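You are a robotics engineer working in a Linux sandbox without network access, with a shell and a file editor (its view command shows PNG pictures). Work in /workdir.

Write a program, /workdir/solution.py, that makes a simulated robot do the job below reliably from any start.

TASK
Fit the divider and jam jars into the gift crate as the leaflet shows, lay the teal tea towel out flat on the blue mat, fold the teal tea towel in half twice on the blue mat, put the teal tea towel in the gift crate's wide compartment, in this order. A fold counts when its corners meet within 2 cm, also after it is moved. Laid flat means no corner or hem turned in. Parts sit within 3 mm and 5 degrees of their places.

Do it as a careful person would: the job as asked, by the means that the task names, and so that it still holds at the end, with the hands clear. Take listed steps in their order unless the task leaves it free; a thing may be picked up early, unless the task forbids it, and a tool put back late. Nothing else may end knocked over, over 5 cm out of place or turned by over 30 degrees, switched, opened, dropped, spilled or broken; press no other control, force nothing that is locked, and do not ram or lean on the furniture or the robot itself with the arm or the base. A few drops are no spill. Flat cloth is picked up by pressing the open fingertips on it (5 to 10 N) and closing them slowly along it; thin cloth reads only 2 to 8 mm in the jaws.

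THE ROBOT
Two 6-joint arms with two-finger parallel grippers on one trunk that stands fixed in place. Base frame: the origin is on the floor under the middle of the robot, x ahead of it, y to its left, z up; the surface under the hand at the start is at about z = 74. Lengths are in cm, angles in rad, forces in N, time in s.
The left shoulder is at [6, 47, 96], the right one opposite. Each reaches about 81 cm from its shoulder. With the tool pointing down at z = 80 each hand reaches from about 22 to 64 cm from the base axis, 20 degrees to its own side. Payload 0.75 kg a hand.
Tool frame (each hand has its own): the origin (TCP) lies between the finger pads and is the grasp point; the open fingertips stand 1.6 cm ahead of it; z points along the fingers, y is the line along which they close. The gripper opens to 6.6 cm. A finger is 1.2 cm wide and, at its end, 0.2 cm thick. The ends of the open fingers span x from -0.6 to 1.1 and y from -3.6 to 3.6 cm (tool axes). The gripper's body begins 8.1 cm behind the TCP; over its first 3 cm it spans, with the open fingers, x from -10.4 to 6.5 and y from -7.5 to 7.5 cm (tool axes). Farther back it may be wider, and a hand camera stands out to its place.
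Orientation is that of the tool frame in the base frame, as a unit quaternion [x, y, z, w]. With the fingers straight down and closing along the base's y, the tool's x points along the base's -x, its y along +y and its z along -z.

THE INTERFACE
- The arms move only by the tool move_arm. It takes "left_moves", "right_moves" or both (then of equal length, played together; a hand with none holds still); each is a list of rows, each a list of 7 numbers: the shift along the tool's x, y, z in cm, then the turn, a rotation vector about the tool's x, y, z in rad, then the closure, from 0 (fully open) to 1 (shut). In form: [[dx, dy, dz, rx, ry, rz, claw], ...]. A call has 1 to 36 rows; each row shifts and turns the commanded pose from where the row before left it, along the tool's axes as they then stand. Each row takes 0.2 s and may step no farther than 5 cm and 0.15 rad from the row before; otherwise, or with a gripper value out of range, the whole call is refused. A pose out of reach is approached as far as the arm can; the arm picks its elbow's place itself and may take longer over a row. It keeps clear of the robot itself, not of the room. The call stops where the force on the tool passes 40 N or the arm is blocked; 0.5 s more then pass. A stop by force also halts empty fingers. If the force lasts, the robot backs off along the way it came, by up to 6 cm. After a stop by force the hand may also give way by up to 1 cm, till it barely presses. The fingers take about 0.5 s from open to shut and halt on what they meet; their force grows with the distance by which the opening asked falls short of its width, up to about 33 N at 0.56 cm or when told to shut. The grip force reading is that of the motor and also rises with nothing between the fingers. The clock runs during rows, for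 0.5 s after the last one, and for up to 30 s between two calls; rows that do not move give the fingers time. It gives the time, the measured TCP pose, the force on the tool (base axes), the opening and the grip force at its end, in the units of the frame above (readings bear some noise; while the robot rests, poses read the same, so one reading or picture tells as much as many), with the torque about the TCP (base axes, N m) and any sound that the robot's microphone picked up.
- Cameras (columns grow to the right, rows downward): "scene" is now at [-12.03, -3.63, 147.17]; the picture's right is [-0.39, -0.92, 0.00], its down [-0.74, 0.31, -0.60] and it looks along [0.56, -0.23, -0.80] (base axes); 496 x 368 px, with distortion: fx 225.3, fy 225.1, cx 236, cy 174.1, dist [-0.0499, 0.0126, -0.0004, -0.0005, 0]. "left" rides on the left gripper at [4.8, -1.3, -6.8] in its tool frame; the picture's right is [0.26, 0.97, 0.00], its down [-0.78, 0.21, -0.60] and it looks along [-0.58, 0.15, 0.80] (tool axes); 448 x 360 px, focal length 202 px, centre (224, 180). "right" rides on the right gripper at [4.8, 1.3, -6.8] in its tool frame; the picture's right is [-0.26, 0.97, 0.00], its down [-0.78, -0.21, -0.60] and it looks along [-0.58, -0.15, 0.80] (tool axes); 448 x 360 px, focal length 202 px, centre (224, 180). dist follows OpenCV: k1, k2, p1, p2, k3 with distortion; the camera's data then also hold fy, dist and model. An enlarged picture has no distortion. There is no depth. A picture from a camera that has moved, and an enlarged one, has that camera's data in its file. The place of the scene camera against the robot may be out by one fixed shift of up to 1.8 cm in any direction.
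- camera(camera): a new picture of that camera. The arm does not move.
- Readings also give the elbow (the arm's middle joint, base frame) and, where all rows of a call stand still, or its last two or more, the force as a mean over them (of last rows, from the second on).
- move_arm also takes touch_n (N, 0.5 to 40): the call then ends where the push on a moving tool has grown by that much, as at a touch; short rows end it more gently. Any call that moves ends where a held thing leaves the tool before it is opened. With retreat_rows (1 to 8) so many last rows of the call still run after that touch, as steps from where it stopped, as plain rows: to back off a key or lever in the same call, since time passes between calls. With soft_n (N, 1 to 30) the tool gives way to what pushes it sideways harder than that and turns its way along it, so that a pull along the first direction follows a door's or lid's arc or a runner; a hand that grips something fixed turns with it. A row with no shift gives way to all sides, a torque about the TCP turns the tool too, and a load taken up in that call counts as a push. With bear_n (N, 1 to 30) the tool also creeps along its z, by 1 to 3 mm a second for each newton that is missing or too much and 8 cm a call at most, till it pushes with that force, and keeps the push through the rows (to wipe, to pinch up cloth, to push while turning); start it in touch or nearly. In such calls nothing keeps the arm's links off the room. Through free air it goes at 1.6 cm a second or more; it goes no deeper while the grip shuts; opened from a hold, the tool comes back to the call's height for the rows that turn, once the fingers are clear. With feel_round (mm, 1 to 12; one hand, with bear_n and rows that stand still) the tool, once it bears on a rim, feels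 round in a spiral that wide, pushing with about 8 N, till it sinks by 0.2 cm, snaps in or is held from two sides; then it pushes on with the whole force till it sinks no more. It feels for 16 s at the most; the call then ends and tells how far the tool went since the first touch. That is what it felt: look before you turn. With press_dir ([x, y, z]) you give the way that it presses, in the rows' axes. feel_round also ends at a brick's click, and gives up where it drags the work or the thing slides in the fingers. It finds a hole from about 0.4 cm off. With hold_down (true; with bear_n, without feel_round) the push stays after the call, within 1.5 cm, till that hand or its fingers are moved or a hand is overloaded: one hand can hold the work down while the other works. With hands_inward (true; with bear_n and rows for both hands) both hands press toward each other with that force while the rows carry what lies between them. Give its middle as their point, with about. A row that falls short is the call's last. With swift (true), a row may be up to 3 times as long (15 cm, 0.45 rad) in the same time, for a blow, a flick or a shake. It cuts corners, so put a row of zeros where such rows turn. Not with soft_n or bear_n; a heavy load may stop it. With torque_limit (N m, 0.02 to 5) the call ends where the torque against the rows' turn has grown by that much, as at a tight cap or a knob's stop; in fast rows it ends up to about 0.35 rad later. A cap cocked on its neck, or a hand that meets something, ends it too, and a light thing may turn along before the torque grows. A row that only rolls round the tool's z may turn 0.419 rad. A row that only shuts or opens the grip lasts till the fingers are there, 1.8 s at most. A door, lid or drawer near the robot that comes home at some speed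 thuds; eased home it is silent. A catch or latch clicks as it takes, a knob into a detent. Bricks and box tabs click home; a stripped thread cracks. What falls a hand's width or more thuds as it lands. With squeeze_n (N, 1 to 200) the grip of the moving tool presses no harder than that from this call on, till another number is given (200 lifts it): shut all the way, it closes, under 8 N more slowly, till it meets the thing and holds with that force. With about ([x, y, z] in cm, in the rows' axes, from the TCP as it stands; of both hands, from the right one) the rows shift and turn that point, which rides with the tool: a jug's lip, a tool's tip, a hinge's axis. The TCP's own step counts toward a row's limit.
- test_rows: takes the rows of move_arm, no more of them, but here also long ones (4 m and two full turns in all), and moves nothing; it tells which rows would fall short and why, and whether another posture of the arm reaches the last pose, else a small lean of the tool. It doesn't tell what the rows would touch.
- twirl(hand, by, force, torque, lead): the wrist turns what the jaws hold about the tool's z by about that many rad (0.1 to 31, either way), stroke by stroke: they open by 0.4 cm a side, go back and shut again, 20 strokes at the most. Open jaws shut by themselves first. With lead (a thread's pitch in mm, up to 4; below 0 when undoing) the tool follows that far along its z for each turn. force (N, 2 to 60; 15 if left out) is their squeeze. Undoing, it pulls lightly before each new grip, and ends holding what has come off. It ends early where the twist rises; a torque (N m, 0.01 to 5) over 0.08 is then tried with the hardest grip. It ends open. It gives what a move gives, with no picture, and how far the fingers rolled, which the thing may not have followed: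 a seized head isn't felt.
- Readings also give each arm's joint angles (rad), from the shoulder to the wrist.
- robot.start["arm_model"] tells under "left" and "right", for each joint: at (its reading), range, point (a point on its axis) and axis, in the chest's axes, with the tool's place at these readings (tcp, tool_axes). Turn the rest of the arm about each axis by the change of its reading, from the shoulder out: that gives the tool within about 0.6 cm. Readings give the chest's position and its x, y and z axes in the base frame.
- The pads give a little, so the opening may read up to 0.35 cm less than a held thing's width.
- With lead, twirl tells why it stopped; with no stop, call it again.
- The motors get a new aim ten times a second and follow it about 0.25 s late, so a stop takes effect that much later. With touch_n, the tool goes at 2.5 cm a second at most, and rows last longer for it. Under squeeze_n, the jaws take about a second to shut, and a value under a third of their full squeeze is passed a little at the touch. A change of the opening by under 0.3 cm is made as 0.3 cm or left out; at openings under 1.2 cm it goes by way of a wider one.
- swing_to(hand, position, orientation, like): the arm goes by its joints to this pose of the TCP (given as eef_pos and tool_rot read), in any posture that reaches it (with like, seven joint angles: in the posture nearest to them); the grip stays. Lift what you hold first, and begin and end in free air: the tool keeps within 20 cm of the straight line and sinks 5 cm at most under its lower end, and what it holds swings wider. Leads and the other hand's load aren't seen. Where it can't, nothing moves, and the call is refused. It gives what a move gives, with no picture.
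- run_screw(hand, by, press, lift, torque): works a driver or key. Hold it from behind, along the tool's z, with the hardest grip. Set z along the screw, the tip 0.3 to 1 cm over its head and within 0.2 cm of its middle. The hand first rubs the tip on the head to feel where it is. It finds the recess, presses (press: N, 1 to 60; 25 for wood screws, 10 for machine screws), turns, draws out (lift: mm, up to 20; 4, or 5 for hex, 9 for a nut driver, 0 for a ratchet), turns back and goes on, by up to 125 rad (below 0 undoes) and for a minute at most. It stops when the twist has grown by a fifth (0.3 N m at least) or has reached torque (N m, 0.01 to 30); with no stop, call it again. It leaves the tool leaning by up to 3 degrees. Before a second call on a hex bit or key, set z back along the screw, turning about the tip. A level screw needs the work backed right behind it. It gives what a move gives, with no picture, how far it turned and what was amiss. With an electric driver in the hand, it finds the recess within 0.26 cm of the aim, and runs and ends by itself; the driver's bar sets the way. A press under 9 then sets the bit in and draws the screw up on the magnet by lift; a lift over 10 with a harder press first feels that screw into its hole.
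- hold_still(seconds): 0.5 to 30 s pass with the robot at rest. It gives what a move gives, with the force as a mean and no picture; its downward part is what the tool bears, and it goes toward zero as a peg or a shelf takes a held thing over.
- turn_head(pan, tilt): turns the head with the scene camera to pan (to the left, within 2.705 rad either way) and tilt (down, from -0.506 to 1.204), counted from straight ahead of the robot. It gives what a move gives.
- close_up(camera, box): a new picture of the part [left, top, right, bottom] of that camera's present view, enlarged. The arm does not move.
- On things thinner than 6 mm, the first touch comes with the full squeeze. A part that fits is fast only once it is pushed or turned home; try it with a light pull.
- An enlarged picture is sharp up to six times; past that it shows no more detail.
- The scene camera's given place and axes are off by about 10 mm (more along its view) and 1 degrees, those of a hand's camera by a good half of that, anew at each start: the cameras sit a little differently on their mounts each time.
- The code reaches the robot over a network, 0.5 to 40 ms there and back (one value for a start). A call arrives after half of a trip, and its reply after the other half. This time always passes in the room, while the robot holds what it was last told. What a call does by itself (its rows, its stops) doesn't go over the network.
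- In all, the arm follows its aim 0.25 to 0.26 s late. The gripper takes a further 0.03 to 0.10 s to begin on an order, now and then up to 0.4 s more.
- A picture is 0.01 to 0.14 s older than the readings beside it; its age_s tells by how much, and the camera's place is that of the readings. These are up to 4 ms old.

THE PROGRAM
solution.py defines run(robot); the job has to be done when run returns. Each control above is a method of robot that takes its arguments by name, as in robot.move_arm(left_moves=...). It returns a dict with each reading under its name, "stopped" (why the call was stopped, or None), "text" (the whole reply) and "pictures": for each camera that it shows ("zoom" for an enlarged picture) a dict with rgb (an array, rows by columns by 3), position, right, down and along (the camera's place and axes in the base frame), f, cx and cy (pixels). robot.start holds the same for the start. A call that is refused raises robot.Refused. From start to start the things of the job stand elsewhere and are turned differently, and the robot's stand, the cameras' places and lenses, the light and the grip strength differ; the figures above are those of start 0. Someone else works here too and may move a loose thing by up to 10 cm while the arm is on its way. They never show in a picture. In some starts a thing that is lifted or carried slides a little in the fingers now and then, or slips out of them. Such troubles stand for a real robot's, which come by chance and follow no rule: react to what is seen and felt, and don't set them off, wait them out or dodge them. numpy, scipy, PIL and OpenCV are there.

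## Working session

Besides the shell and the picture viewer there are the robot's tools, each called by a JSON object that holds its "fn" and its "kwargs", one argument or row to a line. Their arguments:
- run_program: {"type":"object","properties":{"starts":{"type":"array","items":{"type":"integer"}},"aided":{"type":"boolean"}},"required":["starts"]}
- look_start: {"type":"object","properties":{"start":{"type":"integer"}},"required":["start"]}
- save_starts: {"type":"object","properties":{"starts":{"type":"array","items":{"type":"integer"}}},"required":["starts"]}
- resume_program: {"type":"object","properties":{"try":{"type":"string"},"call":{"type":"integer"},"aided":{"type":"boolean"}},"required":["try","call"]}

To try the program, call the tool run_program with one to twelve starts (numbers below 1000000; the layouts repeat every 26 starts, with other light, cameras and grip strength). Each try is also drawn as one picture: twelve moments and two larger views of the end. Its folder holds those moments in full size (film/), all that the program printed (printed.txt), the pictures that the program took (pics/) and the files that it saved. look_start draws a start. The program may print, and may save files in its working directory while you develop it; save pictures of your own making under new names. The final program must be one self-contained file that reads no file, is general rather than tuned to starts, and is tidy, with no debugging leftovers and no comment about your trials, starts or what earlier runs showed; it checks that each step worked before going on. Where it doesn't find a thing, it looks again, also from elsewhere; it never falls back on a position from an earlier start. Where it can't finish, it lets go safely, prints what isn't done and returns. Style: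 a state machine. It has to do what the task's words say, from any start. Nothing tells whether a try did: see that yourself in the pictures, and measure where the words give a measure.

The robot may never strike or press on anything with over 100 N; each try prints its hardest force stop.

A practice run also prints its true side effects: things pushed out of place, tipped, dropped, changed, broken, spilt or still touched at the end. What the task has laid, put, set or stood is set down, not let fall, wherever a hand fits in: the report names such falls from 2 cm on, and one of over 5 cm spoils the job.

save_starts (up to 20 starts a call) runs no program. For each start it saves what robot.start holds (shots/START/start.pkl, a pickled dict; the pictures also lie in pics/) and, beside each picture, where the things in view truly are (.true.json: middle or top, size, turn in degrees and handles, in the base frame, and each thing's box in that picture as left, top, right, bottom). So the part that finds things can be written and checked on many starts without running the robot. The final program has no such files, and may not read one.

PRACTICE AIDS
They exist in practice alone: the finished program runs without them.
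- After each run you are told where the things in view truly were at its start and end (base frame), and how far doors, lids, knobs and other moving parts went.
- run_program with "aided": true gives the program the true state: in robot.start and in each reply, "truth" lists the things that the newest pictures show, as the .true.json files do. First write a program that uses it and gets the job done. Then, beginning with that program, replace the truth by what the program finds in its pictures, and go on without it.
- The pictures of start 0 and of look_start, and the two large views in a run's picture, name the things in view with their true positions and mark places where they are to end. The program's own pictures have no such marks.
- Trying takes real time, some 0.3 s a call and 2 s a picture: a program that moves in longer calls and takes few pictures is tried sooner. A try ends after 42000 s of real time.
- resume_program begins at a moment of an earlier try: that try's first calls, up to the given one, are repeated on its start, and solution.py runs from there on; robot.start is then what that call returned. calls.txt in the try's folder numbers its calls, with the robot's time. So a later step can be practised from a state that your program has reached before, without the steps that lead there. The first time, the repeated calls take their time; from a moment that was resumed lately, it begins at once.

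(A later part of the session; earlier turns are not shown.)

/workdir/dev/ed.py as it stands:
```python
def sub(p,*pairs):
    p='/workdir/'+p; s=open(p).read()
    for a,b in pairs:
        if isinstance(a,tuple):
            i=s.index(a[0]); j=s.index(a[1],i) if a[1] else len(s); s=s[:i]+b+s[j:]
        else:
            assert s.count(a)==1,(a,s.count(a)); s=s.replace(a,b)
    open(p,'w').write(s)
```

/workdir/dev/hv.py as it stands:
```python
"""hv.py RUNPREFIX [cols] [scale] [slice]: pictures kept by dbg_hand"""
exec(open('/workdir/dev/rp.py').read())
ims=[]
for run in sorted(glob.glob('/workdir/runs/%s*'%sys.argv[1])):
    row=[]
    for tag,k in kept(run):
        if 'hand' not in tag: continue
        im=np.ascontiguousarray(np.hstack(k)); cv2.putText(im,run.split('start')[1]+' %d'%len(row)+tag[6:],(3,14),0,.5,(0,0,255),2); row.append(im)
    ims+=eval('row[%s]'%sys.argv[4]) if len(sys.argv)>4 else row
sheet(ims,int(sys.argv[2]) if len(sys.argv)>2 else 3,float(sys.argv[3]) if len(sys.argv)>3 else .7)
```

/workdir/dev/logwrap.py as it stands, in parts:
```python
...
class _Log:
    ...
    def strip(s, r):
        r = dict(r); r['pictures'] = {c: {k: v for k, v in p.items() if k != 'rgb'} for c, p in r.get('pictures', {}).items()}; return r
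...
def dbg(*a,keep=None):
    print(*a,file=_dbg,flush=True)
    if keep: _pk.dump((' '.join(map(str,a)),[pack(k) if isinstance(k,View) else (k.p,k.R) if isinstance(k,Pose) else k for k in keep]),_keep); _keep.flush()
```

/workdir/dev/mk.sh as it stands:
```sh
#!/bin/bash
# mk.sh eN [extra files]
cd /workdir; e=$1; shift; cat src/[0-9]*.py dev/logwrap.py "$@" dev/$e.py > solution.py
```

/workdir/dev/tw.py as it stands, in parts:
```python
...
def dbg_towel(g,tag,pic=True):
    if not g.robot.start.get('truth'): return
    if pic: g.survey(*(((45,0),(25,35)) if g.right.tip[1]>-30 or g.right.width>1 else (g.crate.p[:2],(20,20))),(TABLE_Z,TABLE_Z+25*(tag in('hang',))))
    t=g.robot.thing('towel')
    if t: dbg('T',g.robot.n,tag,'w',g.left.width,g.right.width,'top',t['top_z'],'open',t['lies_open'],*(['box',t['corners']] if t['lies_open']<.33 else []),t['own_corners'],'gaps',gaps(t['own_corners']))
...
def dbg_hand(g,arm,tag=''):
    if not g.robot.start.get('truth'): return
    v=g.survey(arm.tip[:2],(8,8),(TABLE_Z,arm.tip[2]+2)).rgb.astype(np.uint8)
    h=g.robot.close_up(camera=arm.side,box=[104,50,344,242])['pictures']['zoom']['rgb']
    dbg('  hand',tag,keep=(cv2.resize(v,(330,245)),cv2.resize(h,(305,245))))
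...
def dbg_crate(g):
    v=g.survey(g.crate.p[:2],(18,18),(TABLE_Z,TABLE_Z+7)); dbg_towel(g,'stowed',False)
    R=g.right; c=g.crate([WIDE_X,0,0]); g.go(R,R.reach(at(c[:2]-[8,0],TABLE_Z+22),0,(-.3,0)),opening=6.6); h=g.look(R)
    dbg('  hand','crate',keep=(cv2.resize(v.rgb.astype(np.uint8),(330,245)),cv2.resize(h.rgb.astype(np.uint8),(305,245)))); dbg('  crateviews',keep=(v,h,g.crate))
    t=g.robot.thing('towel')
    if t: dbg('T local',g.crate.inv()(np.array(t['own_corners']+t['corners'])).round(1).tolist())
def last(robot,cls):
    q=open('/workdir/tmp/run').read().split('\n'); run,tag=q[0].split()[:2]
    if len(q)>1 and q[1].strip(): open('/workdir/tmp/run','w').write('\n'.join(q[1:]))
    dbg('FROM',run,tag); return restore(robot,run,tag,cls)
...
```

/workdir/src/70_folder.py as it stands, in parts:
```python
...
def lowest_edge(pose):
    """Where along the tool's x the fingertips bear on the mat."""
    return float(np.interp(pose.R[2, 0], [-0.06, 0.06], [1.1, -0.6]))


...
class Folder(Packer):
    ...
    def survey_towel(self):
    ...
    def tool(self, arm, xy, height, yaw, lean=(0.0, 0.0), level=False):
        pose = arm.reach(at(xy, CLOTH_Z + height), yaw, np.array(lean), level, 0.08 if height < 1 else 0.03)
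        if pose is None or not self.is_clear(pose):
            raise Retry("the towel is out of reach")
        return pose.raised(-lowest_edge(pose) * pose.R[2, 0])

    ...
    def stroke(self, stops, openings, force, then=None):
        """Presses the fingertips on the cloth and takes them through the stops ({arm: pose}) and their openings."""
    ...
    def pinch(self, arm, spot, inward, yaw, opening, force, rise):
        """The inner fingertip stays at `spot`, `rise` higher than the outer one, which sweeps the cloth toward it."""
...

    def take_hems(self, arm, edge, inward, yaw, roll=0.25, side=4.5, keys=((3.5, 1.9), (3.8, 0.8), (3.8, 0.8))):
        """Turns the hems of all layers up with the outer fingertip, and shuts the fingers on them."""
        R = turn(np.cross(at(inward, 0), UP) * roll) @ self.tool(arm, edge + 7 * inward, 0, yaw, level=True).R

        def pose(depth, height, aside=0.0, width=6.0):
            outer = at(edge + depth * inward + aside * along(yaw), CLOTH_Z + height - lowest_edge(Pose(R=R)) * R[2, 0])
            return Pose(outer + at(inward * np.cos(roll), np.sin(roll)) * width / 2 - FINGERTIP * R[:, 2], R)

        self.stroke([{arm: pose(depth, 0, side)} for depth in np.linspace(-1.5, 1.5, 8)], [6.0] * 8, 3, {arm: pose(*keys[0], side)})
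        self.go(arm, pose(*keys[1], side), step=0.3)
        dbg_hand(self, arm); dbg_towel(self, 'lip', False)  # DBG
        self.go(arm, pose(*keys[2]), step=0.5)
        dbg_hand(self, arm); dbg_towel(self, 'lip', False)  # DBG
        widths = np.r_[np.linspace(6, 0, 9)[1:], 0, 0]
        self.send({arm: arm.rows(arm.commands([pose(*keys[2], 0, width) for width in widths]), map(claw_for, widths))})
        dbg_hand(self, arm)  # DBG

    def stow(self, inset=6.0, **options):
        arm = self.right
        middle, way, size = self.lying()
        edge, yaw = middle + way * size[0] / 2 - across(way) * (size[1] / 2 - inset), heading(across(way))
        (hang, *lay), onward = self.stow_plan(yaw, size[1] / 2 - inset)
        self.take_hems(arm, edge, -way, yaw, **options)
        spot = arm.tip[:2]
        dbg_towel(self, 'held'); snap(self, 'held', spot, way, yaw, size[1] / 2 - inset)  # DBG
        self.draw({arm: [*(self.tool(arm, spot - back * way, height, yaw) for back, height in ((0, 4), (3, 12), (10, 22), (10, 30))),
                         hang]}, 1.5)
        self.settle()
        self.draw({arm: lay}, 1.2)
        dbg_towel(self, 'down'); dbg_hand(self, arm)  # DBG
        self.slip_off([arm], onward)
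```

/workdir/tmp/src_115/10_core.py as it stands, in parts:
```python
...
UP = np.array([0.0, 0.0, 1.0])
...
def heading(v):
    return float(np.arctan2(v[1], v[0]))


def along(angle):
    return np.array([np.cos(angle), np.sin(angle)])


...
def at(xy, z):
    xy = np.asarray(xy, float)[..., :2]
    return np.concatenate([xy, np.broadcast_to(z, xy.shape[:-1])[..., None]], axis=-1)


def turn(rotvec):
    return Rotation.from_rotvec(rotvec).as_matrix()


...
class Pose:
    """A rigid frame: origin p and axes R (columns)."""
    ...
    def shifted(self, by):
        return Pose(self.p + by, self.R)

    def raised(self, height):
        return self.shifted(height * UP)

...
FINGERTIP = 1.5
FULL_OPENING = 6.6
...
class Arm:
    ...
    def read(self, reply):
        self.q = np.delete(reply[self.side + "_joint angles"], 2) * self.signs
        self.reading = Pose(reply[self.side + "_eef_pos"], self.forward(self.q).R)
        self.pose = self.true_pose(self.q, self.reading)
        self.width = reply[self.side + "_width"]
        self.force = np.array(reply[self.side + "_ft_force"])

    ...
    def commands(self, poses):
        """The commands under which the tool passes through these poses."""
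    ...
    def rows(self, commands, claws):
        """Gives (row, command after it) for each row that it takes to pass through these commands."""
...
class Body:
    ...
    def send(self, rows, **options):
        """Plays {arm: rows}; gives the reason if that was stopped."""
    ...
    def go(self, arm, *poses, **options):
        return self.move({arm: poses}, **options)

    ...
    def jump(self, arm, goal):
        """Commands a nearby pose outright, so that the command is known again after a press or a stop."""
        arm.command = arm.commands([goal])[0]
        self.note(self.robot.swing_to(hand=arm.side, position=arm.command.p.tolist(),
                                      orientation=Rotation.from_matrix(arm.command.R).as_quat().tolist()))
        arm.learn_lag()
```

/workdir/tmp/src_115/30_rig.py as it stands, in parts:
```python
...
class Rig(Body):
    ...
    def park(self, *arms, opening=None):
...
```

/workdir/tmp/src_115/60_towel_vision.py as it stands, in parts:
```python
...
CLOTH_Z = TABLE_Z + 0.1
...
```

{"fn": "resume_program", "kwargs": {
  "try": "115_start16",
  "call": 266,
  "aided": true
}}

```text
start 16: the program ran to its end; ended at 452 s after 33 calls; force stops 0; side effects: none; picture: runs/144_start16/film.png
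truly, at the start (base frame, cm): crate divider middle [47.0, -41.7, 77.0], turned -99.0 degrees; strawberry jam jar middle [49.7, -54.1, 78.0], turned -99.0 degrees; quince jam jar middle [54.9, -48.3, 78.0], turned -99.0 degrees; gooseberry jam jar middle [40.8, -52.7, 78.0], turned -99.0 degrees; rhubarb jam jar middle [37.5, -45.7, 78.0], turned -99.0 degrees; blackberry jam jar middle [46.2, -47.0, 78.0], turned -99.0 degrees; teal tea towel middle [42.2, 23.7, 75.5], its own corners [[54.1, 9.9, 74.1], [63.2, 24.4, 74.1], [23.0, 20.7, 74.1], [32.5, 12.0, 74.1]], 37% lying open; blue mat top [40.0, -2.0, 74.0], turned -90.0 degrees; gift crate's wide compartment top [46.1, -47.7, 74.6], turned -99.0 degrees; gift crate middle [46.6, -44.2, 76.1], turned -99.0 degrees
truly, at the end (base frame, cm): crate divider middle [47.6, -36.5, 77.0], turned -98.0 degrees; strawberry jam jar middle [37.9, -31.4, 78.0], turned -98.0 degrees; quince jam jar middle [42.9, -32.2, 78.0], turned -99.0 degrees; gooseberry jam jar middle [48.2, -33.1, 78.0], turned -99.0 degrees; rhubarb jam jar middle [53.3, -33.8, 78.0], turned -98.0 degrees; blackberry jam jar middle [58.6, -34.6, 78.0], turned -98.0 degrees; teal tea towel middle [44.6, -49.8, 75.1], its own corners [[54.2, -58.7, 75.9], [54.2, -58.7, 75.7], [54.0, -59.2, 76.0], [49.0, -51.0, 74.7]], 26% lying open; blue mat top [40.0, -2.0, 74.0], turned -90.0 degrees; gift crate's wide compartment top [46.1, -47.5, 74.6], turned -98.0 degrees; gift crate middle [46.6, -44.0, 76.1], turned -98.0 degrees
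T 3 see w 2.51 2.45 top 75.8 open 0.26 [[30.4,-4.7,74.6],[30.2,-5.1,74.5],[29.4,-4.7,74.3],[29.2,-5.0,74.1]] gaps [0.5,0.4,1.3,0.9,1.0,1.1]
T 12 lip w 2.51 5.94 top 77.4 open 0.25 [[30.6,-1.3,77.1],[30.8,-2.8,76.8],[29.6,-3.1,75.9],[29.6,-3.7,75.5]] gaps [1.5,0.7,3.1,1.5,2.4,2.0]
T 15 lip w 2.51 5.95 top 77.0 open 0.25 [[28.4,-1.2,76.6],[28.4,-1.9,76.2],[27.4,-2.1,75.3],[27.3,-2.6,74.8]] gaps [0.8,0.7,2.5,1.4,1.9,1.9]
T 19 held w 2.51 0.41 top 76.6 open 0.26 [[28.1,-1.7,76.2],[27.9,-2.2,75.7],[27.1,-2.1,75.0],[27.0,-2.4,74.7]] gaps [0.7,0.4,2.0,1.1,1.6,1.4]
T 23 hang w 2.51 0.41 top 106.6 open 0.08 [[31.0,-54.8,106.6],[31.2,-54.9,106.4],[31.5,-55.7,105.8],[35.3,-46.5,100.8]] gaps [0.3,11.1,11.0,1.0,1.3,10.9]
T 25 down w 2.51 0.41 top 77.7 open 0.25 [[53.9,-58.1,77.7],[54.0,-58.2,77.3],[53.8,-59.1,76.8],[49.0,-51.0,74.7]] gaps [0.4,9.6,9.1,1.0,1.3,9.1]
T 31 stowed w 2.51 2.51 top 76.7 open 0.26 [[54.2,-58.7,75.9],[54.2,-58.7,75.7],[54.0,-59.2,76.0],[49.0,-51.0,74.7]] gaps [0.2,9.7,9.4,0.6,0.5,9.3]
T local [[13.2,10.6,1.9],[13.2,10.6,1.7],[13.7,10.5,2.0],[6.3,4.3,0.7],[-3.0,-11.5,1.5],[13.5,-12.0,1.9],[13.7,10.5,2.0],[-3.1,10.5,1.1]]
```

{"fn": "resume_program", "kwargs": {
  "try": "115_start16",
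  "call": 266,
  "aided": true
}}

```text
start 16: the program ran to its end; ended at 454 s after 33 calls; force stops 0; side effects: none; picture: runs/145_start16/film.png
truly, at the start (base frame, cm): crate divider middle [47.0, -41.7, 77.0], turned -99.0 degrees; strawberry jam jar middle [49.7, -54.1, 78.0], turned -99.0 degrees; quince jam jar middle [54.9, -48.3, 78.0], turned -99.0 degrees; gooseberry jam jar middle [40.8, -52.7, 78.0], turned -99.0 degrees; rhubarb jam jar middle [37.5, -45.7, 78.0], turned -99.0 degrees; blackberry jam jar middle [46.2, -47.0, 78.0], turned -99.0 degrees; teal tea towel middle [42.2, 23.7, 75.5], its own corners [[54.1, 9.9, 74.1], [63.2, 24.4, 74.1], [23.0, 20.7, 74.1], [32.5, 12.0, 74.1]], 37% lying open; blue mat top [40.0, -2.0, 74.0], turned -90.0 degrees; gift crate's wide compartment top [46.1, -47.7, 74.6], turned -99.0 degrees; gift crate middle [46.6, -44.2, 76.1], turned -99.0 degrees
truly, at the end (base frame, cm): crate divider middle [47.6, -36.5, 77.0], turned -98.0 degrees; strawberry jam jar middle [37.9, -31.4, 78.0], turned -98.0 degrees; quince jam jar middle [42.9, -32.2, 78.0], turned -99.0 degrees; gooseberry jam jar middle [48.2, -33.1, 78.0], turned -99.0 degrees; rhubarb jam jar middle [53.3, -33.8, 78.0], turned -98.0 degrees; blackberry jam jar middle [58.6, -34.6, 78.0], turned -98.0 degrees; teal tea towel middle [44.2, -49.6, 75.7], its own corners [[54.7, -59.3, 76.2], [51.0, -53.8, 74.7], [46.2, -58.0, 76.0], [38.7, -40.3, 74.7]], 25% lying open; blue mat top [40.0, -2.0, 74.0], turned -90.0 degrees; gift crate's wide compartment top [46.1, -47.5, 74.6], turned -98.0 degrees; gift crate middle [46.6, -44.0, 76.1], turned -98.0 degrees
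T 3 see w 2.51 2.45 top 75.8 open 0.26 [[30.4,-4.7,74.6],[30.2,-5.1,74.5],[29.4,-4.7,74.3],[29.2,-5.0,74.1]] gaps [0.5,0.4,1.3,0.9,1.0,1.1]
T 12 lip w 2.51 5.95 top 78.0 open 0.25 [[30.6,-3.9,75.2],[30.5,-4.2,75.1],[29.7,-4.0,74.3],[29.5,-4.4,74.1]] gaps [0.3,0.5,1.6,1.1,1.3,1.4]
T 15 lip w 2.51 5.95 top 79.0 open 0.26 [[26.5,-1.9,74.5],[26.3,-2.2,74.3],[25.6,-1.7,74.3],[25.4,-2.0,74.1]] gaps [0.4,0.4,1.2,0.9,0.9,0.9]
T 19 held w 2.51 0.33 top 78.8 open 0.26 [[26.5,-3.2,75.2],[26.4,-3.2,74.7],[25.5,-2.4,74.3],[25.3,-2.7,74.1]] gaps [0.5,0.4,1.7,1.3,1.6,1.3]
T 23 hang w 2.51 0.33 top 107.5 open 0.08 [[33.3,-56.5,105.7],[37.1,-53.4,102.9],[34.2,-56.5,98.5],[34.4,-42.9,86.9]] gaps [5.6,6.1,7.3]
T 25 down w 2.51 0.41 top 78.9 open 0.23 [[54.7,-59.3,77.2],[51.2,-54.0,74.7],[46.0,-58.0,76.0],[38.7,-40.3,74.7]] gaps [6.8,6.7,8.9]
T 31 stowed w 2.51 2.52 top 78.4 open 0.25 [[54.7,-59.3,76.2],[51.0,-53.8,74.7],[46.2,-58.0,76.0],[38.7,-40.3,74.7]] gaps [6.8,6.5,8.6]
T local [[13.7,11.2,2.2],[8.8,6.7,0.7],[13.7,2.6,2.0],[-2.8,-7.4,0.7],[-4.0,-9.1,1.9],[12.2,-12.3,3.7],[13.7,11.2,2.2],[0.1,12.9,0.7]]
```

```bash
cd /workdir && python3 dev/hv.py '14[45]_*' 6 0.52
```

```text
(no output)
```

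View /workdir/tmp/m.png

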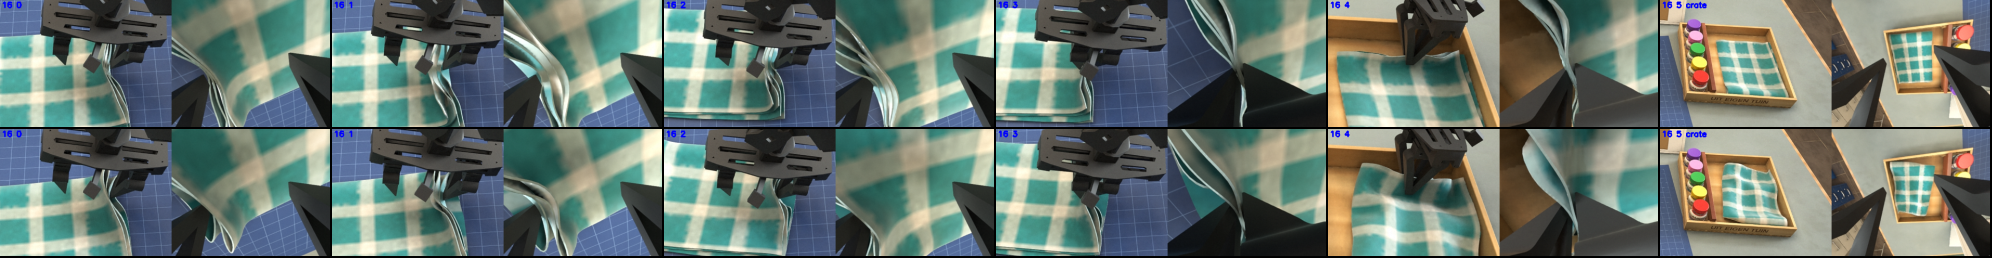

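```bash
cd /workdir && cat > /tmp/e.py <<'E'
exec(open('/workdir/dev/ed.py').read())
sub('src/70_folder.py',(("    def take_hems","    def stow(self"),'''    def take_hems(self, arm, edge, inward, yaw, roll=0.13, force=8, push=2.5, keys=((4.2, 1.9, .25), (4.5, 0.8, .3))):
        """Turns the hems of all layers up with the outer fingertip, and shuts the fingers on them."""
        upright = self.tool(arm, edge + 7 * inward, 0, yaw, level=True)

        def pose(depth, height, roll, width=FULL_OPENING):
            R = turn(np.cross(at(inward, 0), UP) * roll) @ upright.R
            outer = at(edge + depth * inward, CLOTH_Z + height - lowest_edge(upright) * R[2, 0])
            return Pose(outer + at(inward * np.cos(roll), np.sin(roll)) * width / 2 - FINGERTIP * R[:, 2], R)

        self.stroke([{arm: pose(depth, 0, roll)} for depth in np.linspace(-1.5, push, 10)], [FULL_OPENING] * 10, force,
                    {arm: pose(*keys[0])})
        dbg_towel(self, 'rose', False)  # DBG
        self.go(arm, *[pose(*key) for key in keys[1:]], step=0.3)
        dbg_hand(self, arm); dbg_towel(self, 'lip', False)  # DBG
        widths = np.r_[np.linspace(FULL_OPENING, 0, 9)[1:], 0, 0]
        self.send({arm: arm.rows(arm.commands([pose(*keys[-1], width) for width in widths]), map(claw_for, widths))})
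        dbg_hand(self, arm)  # DBG

'''))
E
python3 /tmp/e.py
cat > dev/e61.py <<'E'
def run(robot):
    a=eval(open('/workdir/tmp/run').readline().split(None,2)[2]); g,_=last(robot,Job); dbg('ARGS',a)
    g.survey_towel(); g.stow(**a); g.park(); dbg_crate(g)
    for l in open('dbg.txt'):
        if re.search('rose|held|hang|stowed|STOP|^pinch',l): print(re.sub(r'box \[\[.*?\]\] |^T \d+ |w \S+ |top \S+ open \S+ ','',l).replace(', ',',').strip()[:190])
E
cat > tmp/run <<'E'
115_start16 266 dict(inset=6)
115_start16 266 dict(inset=5,force=14,roll=.1)
E
bash dev/mk.sh e61 dev/tw.py
```

```text
(no output)
```

{"fn": "resume_program", "kwargs": {
  "try": "115_start16",
  "call": 266,
  "aided": true
}}

```text
start 16: the program ran to its end; ended at 451 s after 30 calls; force stops 0; side effects: none; picture: runs/146_start16/film.png
truly, at the start (base frame, cm): crate divider middle [47.0, -41.7, 77.0], turned -99.0 degrees; strawberry jam jar middle [49.7, -54.1, 78.0], turned -99.0 degrees; quince jam jar middle [54.9, -48.3, 78.0], turned -99.0 degrees; gooseberry jam jar middle [40.8, -52.7, 78.0], turned -99.0 degrees; rhubarb jam jar middle [37.5, -45.7, 78.0], turned -99.0 degrees; blackberry jam jar middle [46.2, -47.0, 78.0], turned -99.0 degrees; teal tea towel middle [42.2, 23.7, 75.5], its own corners [[54.1, 9.9, 74.1], [63.2, 24.4, 74.1], [23.0, 20.7, 74.1], [32.5, 12.0, 74.1]], 37% lying open; blue mat top [40.0, -2.0, 74.0], turned -90.0 degrees; gift crate's wide compartment top [46.1, -47.7, 74.6], turned -99.0 degrees; gift crate middle [46.6, -44.2, 76.1], turned -99.0 degrees
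truly, at the end (base frame, cm): crate divider middle [47.6, -36.5, 77.0], turned -98.0 degrees; strawberry jam jar middle [37.9, -31.4, 78.0], turned -98.0 degrees; quince jam jar middle [42.9, -32.2, 78.0], turned -99.0 degrees; gooseberry jam jar middle [48.2, -33.1, 78.0], turned -99.0 degrees; rhubarb jam jar middle [53.3, -33.8, 78.0], turned -98.0 degrees; blackberry jam jar middle [58.6, -34.6, 78.0], turned -98.0 degrees; teal tea towel middle [43.7, -49.1, 75.6], its own corners [[55.4, -57.6, 74.9], [55.4, -57.7, 74.8], [55.1, -58.0, 74.7], [40.4, -42.5, 74.7]], 24% lying open; blue mat top [40.0, -2.0, 74.0], turned -90.0 degrees; gift crate's wide compartment top [46.1, -47.5, 74.6], turned -98.0 degrees; gift crate middle [46.6, -44.0, 76.1], turned -98.0 degrees
pinch right 6.6 [ 1.3  -0.77 -0.06] lean 0.21
rose 6.6 [[29.7,-1.0,76.7],[29.7,-1.2,76.7],[28.8,-1.1,76.0],[28.7,-2.2,74.1]] gaps [0.2,2.2,3.0,1.1,1.1,3.0]
held 0.41 [[29.9,-1.7,77.2],[29.8,-1.9,77.1],[29.1,-1.9,76.2],[28.6,-2.9,74.1]] gaps [0.2,2.4,3.6,1.1,1.3,3.4]
SNAP held call 16
hang 0.35 [[30.6,-52.8,107.4],[30.7,-52.8,107.3],[31.1,-53.2,106.1],[32.8,-42.8,79.8]] gaps [0.1,1.3,1.4]
stowed 2.55 [[55.4,-57.6,74.9],[55.4,-57.7,74.8],[55.1,-58.0,74.7],[40.4,-42.5,74.7]] gaps [0.1,0.4,0.5]
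```

{"fn": "resume_program", "kwargs": {
  "try": "115_start16",
  "call": 266,
  "aided": true
}}

```text
start 16: the program crashed; ended at 429 s after 18 calls; force stops 1, the hardest at 40 N; side effects: none; picture: runs/147_start16/film.png
truly, at the start (base frame, cm): crate divider middle [47.0, -41.7, 77.0], turned -99.0 degrees; strawberry jam jar middle [49.7, -54.1, 78.0], turned -99.0 degrees; quince jam jar middle [54.9, -48.3, 78.0], turned -99.0 degrees; gooseberry jam jar middle [40.8, -52.7, 78.0], turned -99.0 degrees; rhubarb jam jar middle [37.5, -45.7, 78.0], turned -99.0 degrees; blackberry jam jar middle [46.2, -47.0, 78.0], turned -99.0 degrees; teal tea towel middle [42.2, 23.7, 75.5], its own corners [[54.1, 9.9, 74.1], [63.2, 24.4, 74.1], [23.0, 20.7, 74.1], [32.5, 12.0, 74.1]], 37% lying open; blue mat top [40.0, -2.0, 74.0], turned -90.0 degrees; gift crate's wide compartment top [46.1, -47.7, 74.6], turned -99.0 degrees; gift crate middle [46.6, -44.2, 76.1], turned -99.0 degrees
truly, at the end (base frame, cm): crate divider middle [47.6, -36.5, 77.0], turned -98.0 degrees; strawberry jam jar middle [37.9, -31.4, 78.0], turned -98.0 degrees; quince jam jar middle [42.9, -32.2, 78.0], turned -99.0 degrees; gooseberry jam jar middle [48.2, -33.1, 78.0], turned -99.0 degrees; rhubarb jam jar middle [53.3, -33.8, 78.0], turned -98.0 degrees; blackberry jam jar middle [58.6, -34.6, 78.0], turned -98.0 degrees; teal tea towel middle [37.6, 6.2, 74.3], its own corners [[30.2, -3.8, 74.7], [29.9, -4.2, 74.5], [29.2, -4.1, 74.3], [29.1, -4.4, 74.1]], 26% lying open; blue mat top [40.0, -2.0, 74.0], turned -90.0 degrees; gift crate's wide compartment top [46.1, -47.5, 74.6], turned -98.0 degrees; gift crate middle [46.6, -44.0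, 76.1], turned -98.0 degrees
Traceback (most recent call last):
  File "solution.py", line 1764, in run
    g.survey_towel(); g.stow(**a); g.park(); dbg_crate(g)
                      ~~~~~~^^^^^
  File "solution.py", line 1574, in stow
    self.draw({arm: [*(self.tool(arm, spot - back * way, height, yaw) for back, height in ((0, 4), (3, 12), (10, 22), (10, 30))),
    ~~~~~~~~~^^^^^^^^^^^^^^^^^^^^^^^^^^^^^^^^^^^^^^^^^^^^^^^^^^^^^^^^^^^^^^^^^^^^^^^^^^^^^^^^^^^^^^^^^^^^^^^^^^^^^^^^^^^^^^^^^^^^
  File "solution.py", line 1349, in draw
    self.check_cloth(*routes)
    ~~~~~~~~~~~~~~~~^^^^^^^^^
  File "solution.py", line 1344, in check_cloth
    raise Retry("the towel is not in the fingers")
<run_path>.Retry: the towel is not in the fingers
```

```bash
cd /workdir && python3 dev/hv.py '14[67]_*' 5 0.62
```

```text
(no output)
```

View /workdir/tmp/m.png

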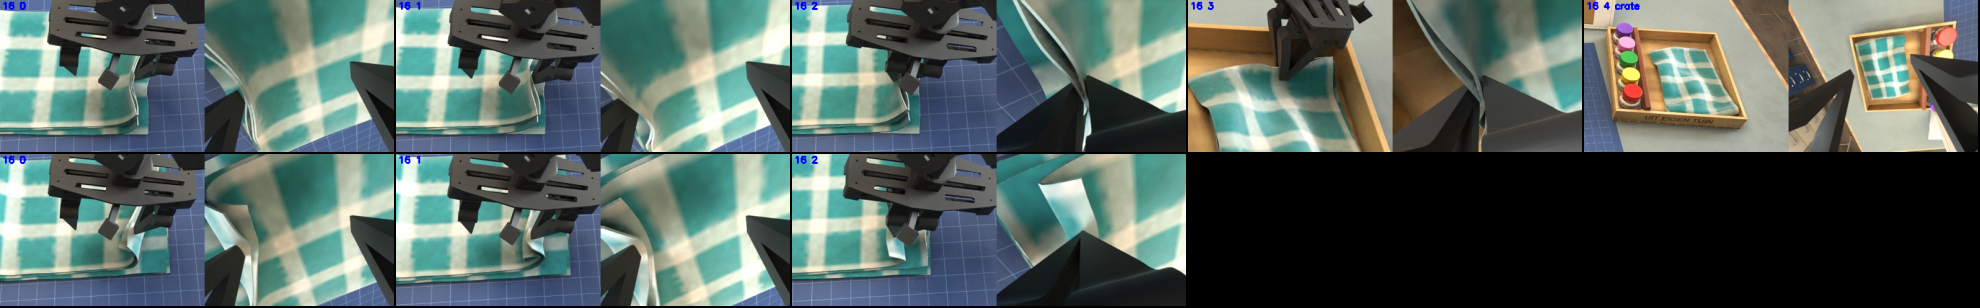

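```bash
cd /workdir && cat > /tmp/e.py <<'E'
exec(open('/workdir/dev/ed.py').read())
sub('src/70_folder.py',(("    def take_hems","    def stow(self"),'''    def pin(self, arm, spot, way):
        """Holds the cloth down with both fingertips, the hand leaning back from `way`."""
        pose = self.tool(arm, spot, 0.4, heading(-way), 0.2 * way, True)
        self.go(arm, pose.shifted(at(-6 * way, 9)), pose.raised(3), opening=FULL_OPENING)
        self.go(arm, pose.raised(0.9), step=1.0)
        self.send({arm: arm.rows([arm.command] * 7, [arm.claw] * 7)}, bear_n=4, hold_down=True,
                  press_dir=(arm.command.R.T @ -UP).tolist())

    def take_hems(self, arm, edge, inward, yaw, side=6.5, push=1.5, rise=(3.5, 1.9, .3), keys=((3.8, .8, .3), (4.3, .5, .7))):
        """Turns the hems of all layers up with the outer fingertip, and shuts the fingers on them."""
        upright = self.tool(arm, edge + side * along(yaw) + 2 * inward, 0, yaw, level=True)

        def pose(aside, depth, height, roll, width=6.0):
            R = turn(np.cross(at(inward, 0), UP) * roll) @ upright.R
            outer = at(edge + depth * inward + aside * along(yaw), CLOTH_Z + height - lowest_edge(upright) * R[2, 0])
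            return Pose(outer + at(inward * np.cos(roll), np.sin(roll)) * width / 2 - FINGERTIP * R[:, 2], R)

        self.stroke([{arm: pose(side, depth, 0, 0.2)} for depth in np.linspace(-1.5, push, 8)], [6.0] * 8, 3,
                    {arm: pose(side, *rise)})
        dbg_towel(self, 'rose', False)  # DBG
        self.pin(self.left, edge + 19 * inward + 3 * along(yaw), -inward)
        self.go(arm, *[pose(side, *key) for key in keys], step=0.8)
        dbg_hand(self, arm); dbg_towel(self, 'rose', False)  # DBG
        self.go(arm, pose(0, *keys[-1]), step=0.8)
        dbg_hand(self, arm); dbg_towel(self, 'rose', False)  # DBG
        widths = np.r_[np.linspace(6.0, 0, 9)[1:], 0, 0]
        self.send({arm: arm.rows(arm.commands([pose(0, *keys[-1], width) for width in widths]), map(claw_for, widths))})
        dbg_hand(self, arm)  # DBG
        self.jump(self.left, self.left.pose.shifted(at(3 * inward, 6)))
        self.park(self.left)

'''))
E
python3 /tmp/e.py; cat src/30_rig.py | sed -n 1,60p
cat > tmp/run <<'E'
115_start16 266 dict(inset=5.5)
E
bash dev/mk.sh e61 dev/tw.py
```

```text
# ---------------------------------------------------------------- the robot with its cameras

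FINGER = np.array([[-0.7, 0.0, 1.7], [1.0, 0.0, 1.7], [-0.7, 0.4, 1.7], [1.6, 0.0, -3], [1.6, 4.0, -3],
                   [-1.5, 0.0, -5.5], [-1.5, 1.0, -8], [-1.5, 6, -8], [1.6, 0.0, -5.5], [1.6, 5, -5.5]])

TRUNK_FRONT, TRUNK_TOP = 18.3, 83.5


class Rig(Body):
    """The robot in a frame that is tied to the mat; the head stays still once the mat is found."""

    def __init__(self, robot):
        super().__init__(robot)
        self.mat = self.scene = None

    def park(self, *arms, opening=None):
        def route(arm):
            side = np.sign(arm.shoulder[1])
            return [arm.reach(at(arm.tip, max(arm.tip[2], TABLE_Z + 14)), arm.yaw) or arm.pose,
                    arm.reach(np.array([30.0, 58.0 * side, TABLE_Z + 30]), 0.45 * side)]

        for step in (3.5, 2.0, 1.5):
            if not self.move({arm: route(arm) for arm in arms or self.arms}, step, opening):
                return

    def look(self, arm):
        view = View(self.robot.camera(camera=arm.side)["pictures"][arm.side], arm.mount and arm.pose @ arm.mount)
        for side in (-1, 1):
            view.hide(arm.pose((FINGER + [0, arm.width / 2, 0]) * [1, side, 1]))
        return view

    def survey(self, centre, half, z=(TABLE_Z, TABLE_Z)):
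        """An enlarged scene picture of the box over centre ± half."""
        corners = np.array([at(np.add(centre, np.multiply(half, s)), h)
                            for s in ((-1, -1), (-1, 1), (1, 1), (1, -1)) for h in z])
        pixels = self.scene.project(corners)
        middle, size = (pixels.max(axis=0) + pixels.min(axis=0)) / 2, np.array(self.scene.rgb.shape[1::-1])
        half_box = size * min(0.5, (np.ptp(pixels, axis=0) / size).max() / 2)
        middle = np.clip(middle, half_box, size - half_box)
        box = [int(v) for v in (*middle - half_box, *middle + half_box)]
        view = View(self.robot.close_up(camera="scene", box=box)["pictures"]["zoom"], self.scene.pose)
        view.hide(np.array([[x, y, TRUNK_TOP] for x in (0, TRUNK_FRONT) for y in (-65, 65)]))
        return view

    def aim_head(self, pan):
        """Turns the head to the table, finds the mat and calibrates the scene camera on it."""
        self.note(self.robot.turn_head(pan=pan, tilt=0.9))
        self.scene = View(self.robot.camera(camera="scene")["pictures"]["scene"])
        mat = find_mat(self.scene)
        view = None if mat is None else self.survey(mat, MAT_HALF + 3)
        pose = view and fit_grid(view, mat)
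        if pose is None:
            raise Retry("the mat is not in view")
        view.pose = pose
        self.mat = mat + mat_cell([view], mat)
        self.scene.pose = pose

    def calibrate(self, arm):
```

{"fn": "resume_program", "kwargs": {
  "try": "115_start16",
  "call": 266,
  "aided": true
}}

```text
start 16: the program ran to its end; ended at 471 s after 39 calls; force stops 0; side effects: none; picture: runs/148_start16/film.png
truly, at the start (base frame, cm): crate divider middle [47.0, -41.7, 77.0], turned -99.0 degrees; strawberry jam jar middle [49.7, -54.1, 78.0], turned -99.0 degrees; quince jam jar middle [54.9, -48.3, 78.0], turned -99.0 degrees; gooseberry jam jar middle [40.8, -52.7, 78.0], turned -99.0 degrees; rhubarb jam jar middle [37.5, -45.7, 78.0], turned -99.0 degrees; blackberry jam jar middle [46.2, -47.0, 78.0], turned -99.0 degrees; teal tea towel middle [42.2, 23.7, 75.5], its own corners [[54.1, 9.9, 74.1], [63.2, 24.4, 74.1], [23.0, 20.7, 74.1], [32.5, 12.0, 74.1]], 37% lying open; blue mat top [40.0, -2.0, 74.0], turned -90.0 degrees; gift crate's wide compartment top [46.1, -47.7, 74.6], turned -99.0 degrees; gift crate middle [46.6, -44.2, 76.1], turned -99.0 degrees
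truly, at the end (base frame, cm): crate divider middle [47.6, -36.5, 77.0], turned -98.0 degrees; strawberry jam jar middle [37.9, -31.4, 78.0], turned -98.0 degrees; quince jam jar middle [42.9, -32.2, 78.0], turned -99.0 degrees; gooseberry jam jar middle [48.2, -33.1, 78.0], turned -99.0 degrees; rhubarb jam jar middle [53.3, -33.8, 78.0], turned -98.0 degrees; blackberry jam jar middle [58.6, -34.6, 78.0], turned -98.0 degrees; teal tea towel middle [45.1, -49.0, 76.1], its own corners [[57.3, -56.9, 75.0], [57.4, -56.9, 74.8], [56.4, -57.8, 74.7], [36.2, -50.2, 75.9]], 22% lying open; blue mat top [40.0, -2.0, 74.0], turned -90.0 degrees; gift crate's wide compartment top [46.1, -47.5, 74.6], turned -98.0 degrees; gift crate middle [46.6, -44.0, 76.1], turned -98.0 degrees
pinch right 6.02 [ 0.98 -0.38  0.01] lean 0.22
rose 5.95 [[30.5,-4.3,76.0],[30.6,-4.8,75.6],[29.8,-4.6,75.2],[29.6,-5.0,74.1]] gaps [0.6,1.2,2.2,0.9,1.1,1.8]
rose 5.95 [[30.6,-4.6,74.7],[30.9,-5.0,74.5],[29.9,-4.7,74.3],[29.4,-4.9,74.1]] gaps [0.5,0.6,1.4,1.1,0.8,1.6]
rose 5.95 [[30.0,-3.5,76.9],[30.0,-3.7,76.6],[29.4,-4.4,74.8],[29.1,-4.8,74.1]] gaps [0.4,0.9,3.2,2.0,2.4,2.9]
held 0.39 [[29.6,-3.3,77.4],[29.7,-3.9,76.8],[29.3,-4.5,75.0],[29.0,-5.0,74.1]] gaps [0.9,1.1,3.8,1.9,2.7,3.0]
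SNAP held call 24
hang 0.28 [[29.9,-53.2,108.4],[30.1,-53.0,108.5],[31.2,-54.2,107.1],[32.2,-49.5,81.3]] gaps [0.3,2.1,2.1]
stowed 2.46 [[57.3,-56.9,75.0],[57.4,-56.9,74.8],[56.4,-57.8,74.7],[36.2,-50.2,75.9]] gaps [0.2,1.3,1.3]
```

```bash
cd /workdir && python3 dev/hv.py '148_*' 3 0.85
```

```text
(no output)
```

View /workdir/tmp/m.png

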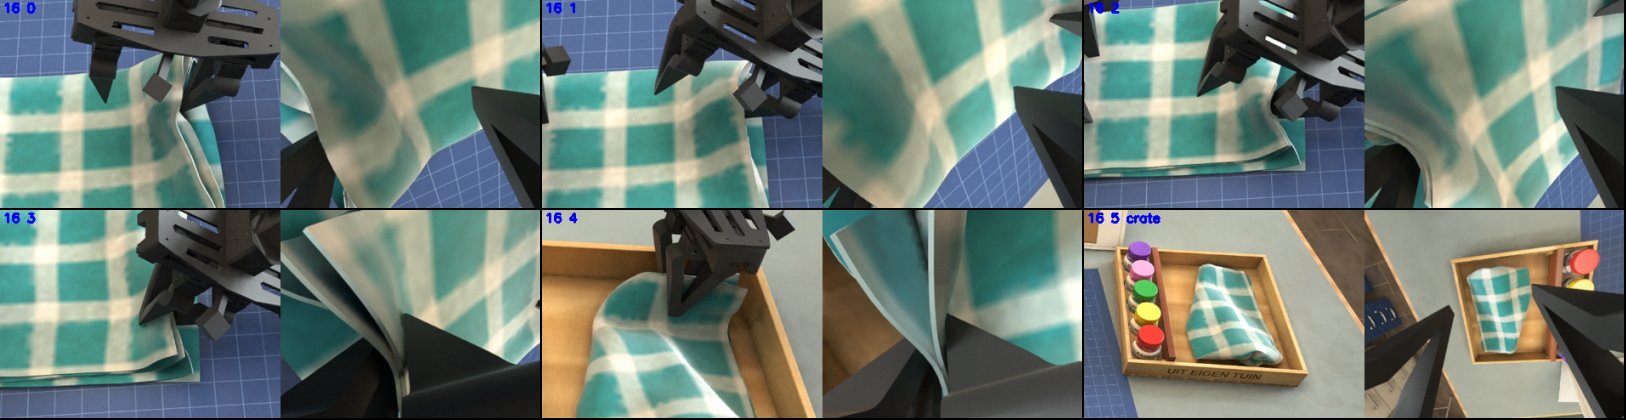

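```bash
cd /workdir && cat > tmp/run <<'E'
115_start16 266 dict(inset=5.5,side=9.2,rise=(3.5,2.3,.3),keys=((3.6,.5,.3),(4.3,.4,.7)))
E
cat src/60_towel_vision.py | sed -n 60,135p
```

```text
        line = ndimage.gaussian_filter1d(self.points[contour[:, 0, 1], contour[:, 0, 0]], 1.0, axis=0, mode="wrap")
        if cv2.contourArea(line.astype(np.float32), oriented=True) < 0:
            line = line[::-1]
        run = np.cumsum(np.linalg.norm(line - np.roll(line, 1, axis=0), axis=1))
        return np.array([np.interp(np.arange(0, run[-1], self.STEP), run, v, period=run[-1]) for v in line.T]).T

    def sample(self, image, xy):
        cells = np.moveaxis((np.asarray(xy) - self.points[0, 0]) / self.PITCH, -1, 0)
        return ndimage.map_coordinates(image.astype(np.float32), cells, order=1)

    def reach_along(self, starts, way):
        """How far the cloth's edge lies beyond these points."""
        steps = np.arange(-6, 10, 0.1)
        inside = self.sample(self.mask, starts[:, None] + steps[:, None] * way) > 0.5
        return float(np.median(np.where(inside, steps, steps[0]).max(axis=1)))

    def corners(self):
        """The outline's sharp points, those whose checks run as at a corner of the towel first."""
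        back, ahead = (unit(np.roll(self.outline, k * int(2.5 / self.STEP), axis=0) - self.outline) for k in (1, -1))
        bend = wrap(np.arctan2(*ahead.T[::-1]) - np.arctan2(*-back.T[::-1]))
        peaks = np.flatnonzero((bend > 0.7) & (bend == ndimage.maximum_filter1d(bend, int(4 / self.STEP), mode="wrap")))
        return sorted((self.corner_at(k) for k in peaks), key=lambda corner: -corner.score)

    def corner_at(self, index):
        p, n = self.outline[index], len(self.outline)
        sides = np.array([unit(self.outline[(index + k * int(3.5 / self.STEP)) % n]
                               - self.outline[(index + k * int(0.75 / self.STEP)) % n]) for k in (-1, 1)])
        grid = plan_points((3.4, 3.4), (3.2, 3.2), 0.2)
        best = (-1.0, None)
        for turns in itertools.product((-0.2, 0, 0.2), repeat=2):
            axes = np.array([along(heading(side) + a) for side, a in zip(sides, turns)])
            patch = self.sample(np.clip(self.tealness, 0.15, 0.5), p + grid @ axes)
            for hems, *scales in itertools.product(itertools.product((True, False), repeat=2), *[(0.85, 1.0)] * 2):
                stripes = [np.abs(wrap((grid[..., k] / scales[k] - FIRST_STRIPE[hems[k]]) * 2 * np.pi / CHECK))
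                           < np.pi * STRIPE / CHECK for k in (0, 1)]
                score = -np.corrcoef(patch.ravel(), (stripes[0] | stripes[1]).ravel())[0, 1]
                best = max(best, (score - 0.15 * np.abs(turns).sum() - 0.3 * (2 - sum(scales)), hems))
        return Corner(index, p, sides, *best)

    def rectangle(self, size=None):
        """The level pose (x along the longer side) and size of the rectangle that fits the outline best."""
        middle, sides, angle = cv2.minAreaRect(self.outline.astype(np.float32))
        yaw = np.radians(angle) + np.pi / 2 * (sides[1] > sides[0])

        def misfit(x):
            local = level_pose(x[:2], x[2]).inv()(at(self.outline, TABLE_Z))[:, :2]
            return np.max(np.abs(local) - (x[3:] if size is None else size) / 2, axis=1)

        x = least_squares(misfit, np.r_[middle, yaw, max(sides), min(sides)], loss="cauchy", f_scale=0.3).x
        return level_pose(x[:2], x[2]), x[3:]

    def quad(self, way):
        """The outermost points [near, far] at the start and at the end of the cloth, which runs along `way`."""
        return np.array([[self.outline[np.argmax(self.outline @ (end * way + side * across(way)))]
                          for side in (-1, 1)] for end in (-1, 1)])

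    def flaw(self, pose, size):
        """How far at the most the outline and this rectangle stray from each other."""
        local = pose.inv()(at(self.outline, TABLE_Z))[:, :2]
        corners = np.linalg.norm(local[:, None] - QUADRANTS * size / 2, axis=-1).min(axis=0)
        return max(np.abs(np.max(np.abs(local) - size / 2, axis=1)).max(), corners.max() - 0.3)

    def edges(self):
        """The lengths of its two ends and of its two sides, and how far it is from being a rectangle."""
        pose, size = self.rectangle()
        quad = self.quad(along(pose.yaw))
        return [dist(*end) for end in quad], [dist(*side) for side in quad.swapaxes(0, 1)], self.flaw(pose, size)

    def is_flat(self):
        ends, sides, flaw = self.edges()
        return min(ends) > TOWEL[1] - 0.8 and min(sides) > TOWEL[0] - 1.8 and flaw < 1.6

    def is_folded(self, times):
        """Corners that miss each other make the folded towel longer or wider by half of their gap."""
        ends, sides, flaw = self.edges()
        return abs(max(ends) - TOWEL[1] / 2) < 1.2 and abs(max(sides) - TOWEL[0] / times) < 1.4 and flaw < 1.6
```

{"fn": "resume_program", "kwargs": {
  "try": "115_start16",
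  "call": 266,
  "aided": true
}}

```text
start 16: the program ran to its end; ended at 472 s after 39 calls; force stops 0; side effects: none; picture: runs/149_start16/film.png
truly, at the start (base frame, cm): crate divider middle [47.0, -41.7, 77.0], turned -99.0 degrees; strawberry jam jar middle [49.7, -54.1, 78.0], turned -99.0 degrees; quince jam jar middle [54.9, -48.3, 78.0], turned -99.0 degrees; gooseberry jam jar middle [40.8, -52.7, 78.0], turned -99.0 degrees; rhubarb jam jar middle [37.5, -45.7, 78.0], turned -99.0 degrees; blackberry jam jar middle [46.2, -47.0, 78.0], turned -99.0 degrees; teal tea towel middle [42.2, 23.7, 75.5], its own corners [[54.1, 9.9, 74.1], [63.2, 24.4, 74.1], [23.0, 20.7, 74.1], [32.5, 12.0, 74.1]], 37% lying open; blue mat top [40.0, -2.0, 74.0], turned -90.0 degrees; gift crate's wide compartment top [46.1, -47.7, 74.6], turned -99.0 degrees; gift crate middle [46.6, -44.2, 76.1], turned -99.0 degrees
truly, at the end (base frame, cm): crate divider middle [47.6, -36.5, 77.0], turned -98.0 degrees; strawberry jam jar middle [37.9, -31.4, 78.0], turned -98.0 degrees; quince jam jar middle [42.9, -32.2, 78.0], turned -99.0 degrees; gooseberry jam jar middle [48.2, -33.1, 78.0], turned -99.0 degrees; rhubarb jam jar middle [53.3, -33.8, 78.0], turned -98.0 degrees; blackberry jam jar middle [58.6, -34.6, 78.0], turned -98.0 degrees; teal tea towel middle [45.0, -49.9, 75.9], its own corners [[55.9, -58.8, 75.6], [56.0, -58.9, 75.4], [51.7, -58.8, 77.4], [45.3, -54.0, 74.7]], 24% lying open; blue mat top [40.0, -2.0, 74.0], turned -90.0 degrees; gift crate's wide compartment top [46.1, -47.5, 74.6], turned -98.0 degrees; gift crate middle [46.6, -44.0, 76.1], turned -98.0 degrees
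pinch right 6.02 [ 0.98 -0.55 -0.02] lean 0.27
rose 5.95 [[30.7,-4.3,74.6],[30.6,-4.7,74.4],[29.7,-4.4,74.3],[29.6,-4.7,74.1]] gaps [0.5,0.4,1.3,1.0,1.0,1.0]
rose 5.96 [[31.2,-4.4,74.6],[31.1,-4.7,74.4],[30.3,-4.5,74.3],[30.1,-4.7,74.1]] gaps [0.4,0.3,1.2,0.8,1.0,1.0]
rose 5.95 [[28.4,-2.4,74.7],[28.3,-2.8,74.5],[27.2,-2.4,74.2],[27.3,-2.6,74.1]] gaps [0.5,0.2,1.3,1.2,1.3,1.1]
held 0.62 [[28.2,-3.1,75.8],[27.8,-3.2,75.5],[26.4,-2.3,75.2],[26.3,-2.5,74.1]] gaps [0.5,1.1,2.6,1.7,2.1,2.2]
SNAP held call 24
hang 0.39 [[29.6,-54.2,107.1],[31.8,-54.6,107.1],[29.7,-56.7,102.9],[32.1,-55.7,85.5]] gaps [2.2,5.1,4.9]
stowed 2.48 [[55.9,-58.8,75.6],[56.0,-58.9,75.4],[51.7,-58.8,77.4],[45.3,-54.0,74.7]] gaps [0.2,8.4,11.7,4.7,4.6,11.8]
```

```bash
cd /workdir && python3 dev/hv.py '149_*' 3 0.85
```

```text
(no output)
```

View /workdir/tmp/m.png

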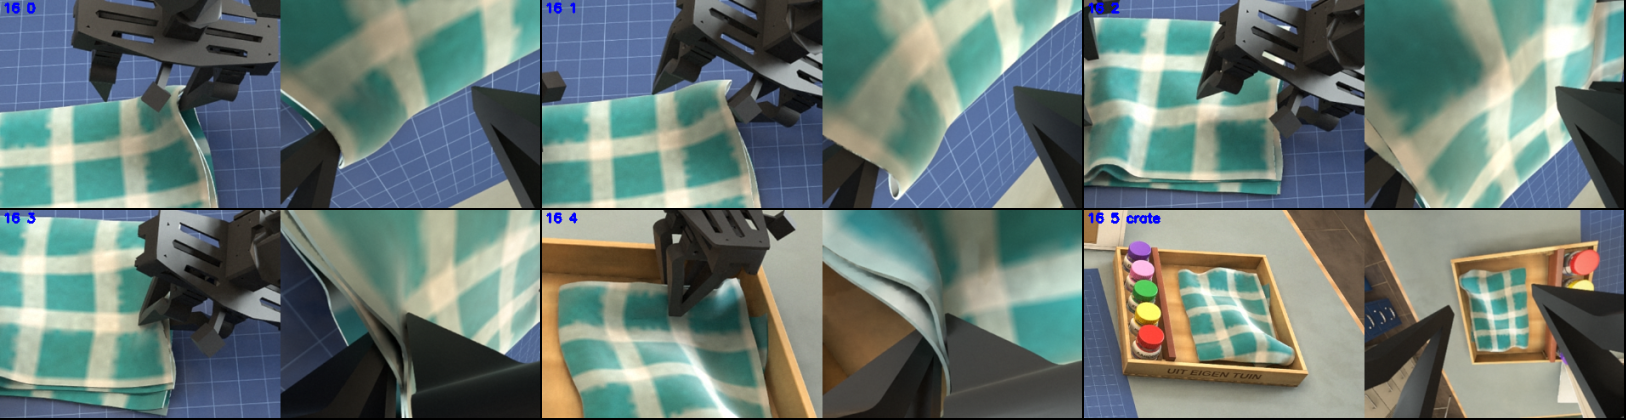

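```bash
cd /workdir && cat > /tmp/e.py <<'E'
exec(open('/workdir/dev/ed.py').read())
sub('src/70_folder.py',("heading(-way), 0.2 * way, True)","heading(-way), 0.4 * way, True)"),(("    def take_hems","    def stow(self"),'''    def take_hems(self, arm, edge, inward, yaw, lip=3.5, rise=0.7, force=4, pin=14):
        self.pin(self.left, edge + pin * inward + along(yaw), -inward)
        self.pinch(arm, edge + lip * inward, inward, yaw, lip + 1.5, force, rise)
        self.jump(self.left, self.left.pose.shifted(at(3 * inward, 6)))
        self.park(self.left)

'''))
E
cp src/70_folder.py tmp/folder_149.py; python3 /tmp/e.py
cat > tmp/run <<'E'
115_start16 266 dict(inset=6)
115_start16 266 dict(inset=6,lip=4.5,rise=.5,pin=15)
E
bash dev/mk.sh e61 dev/tw.py
```

```text
(no output)
```

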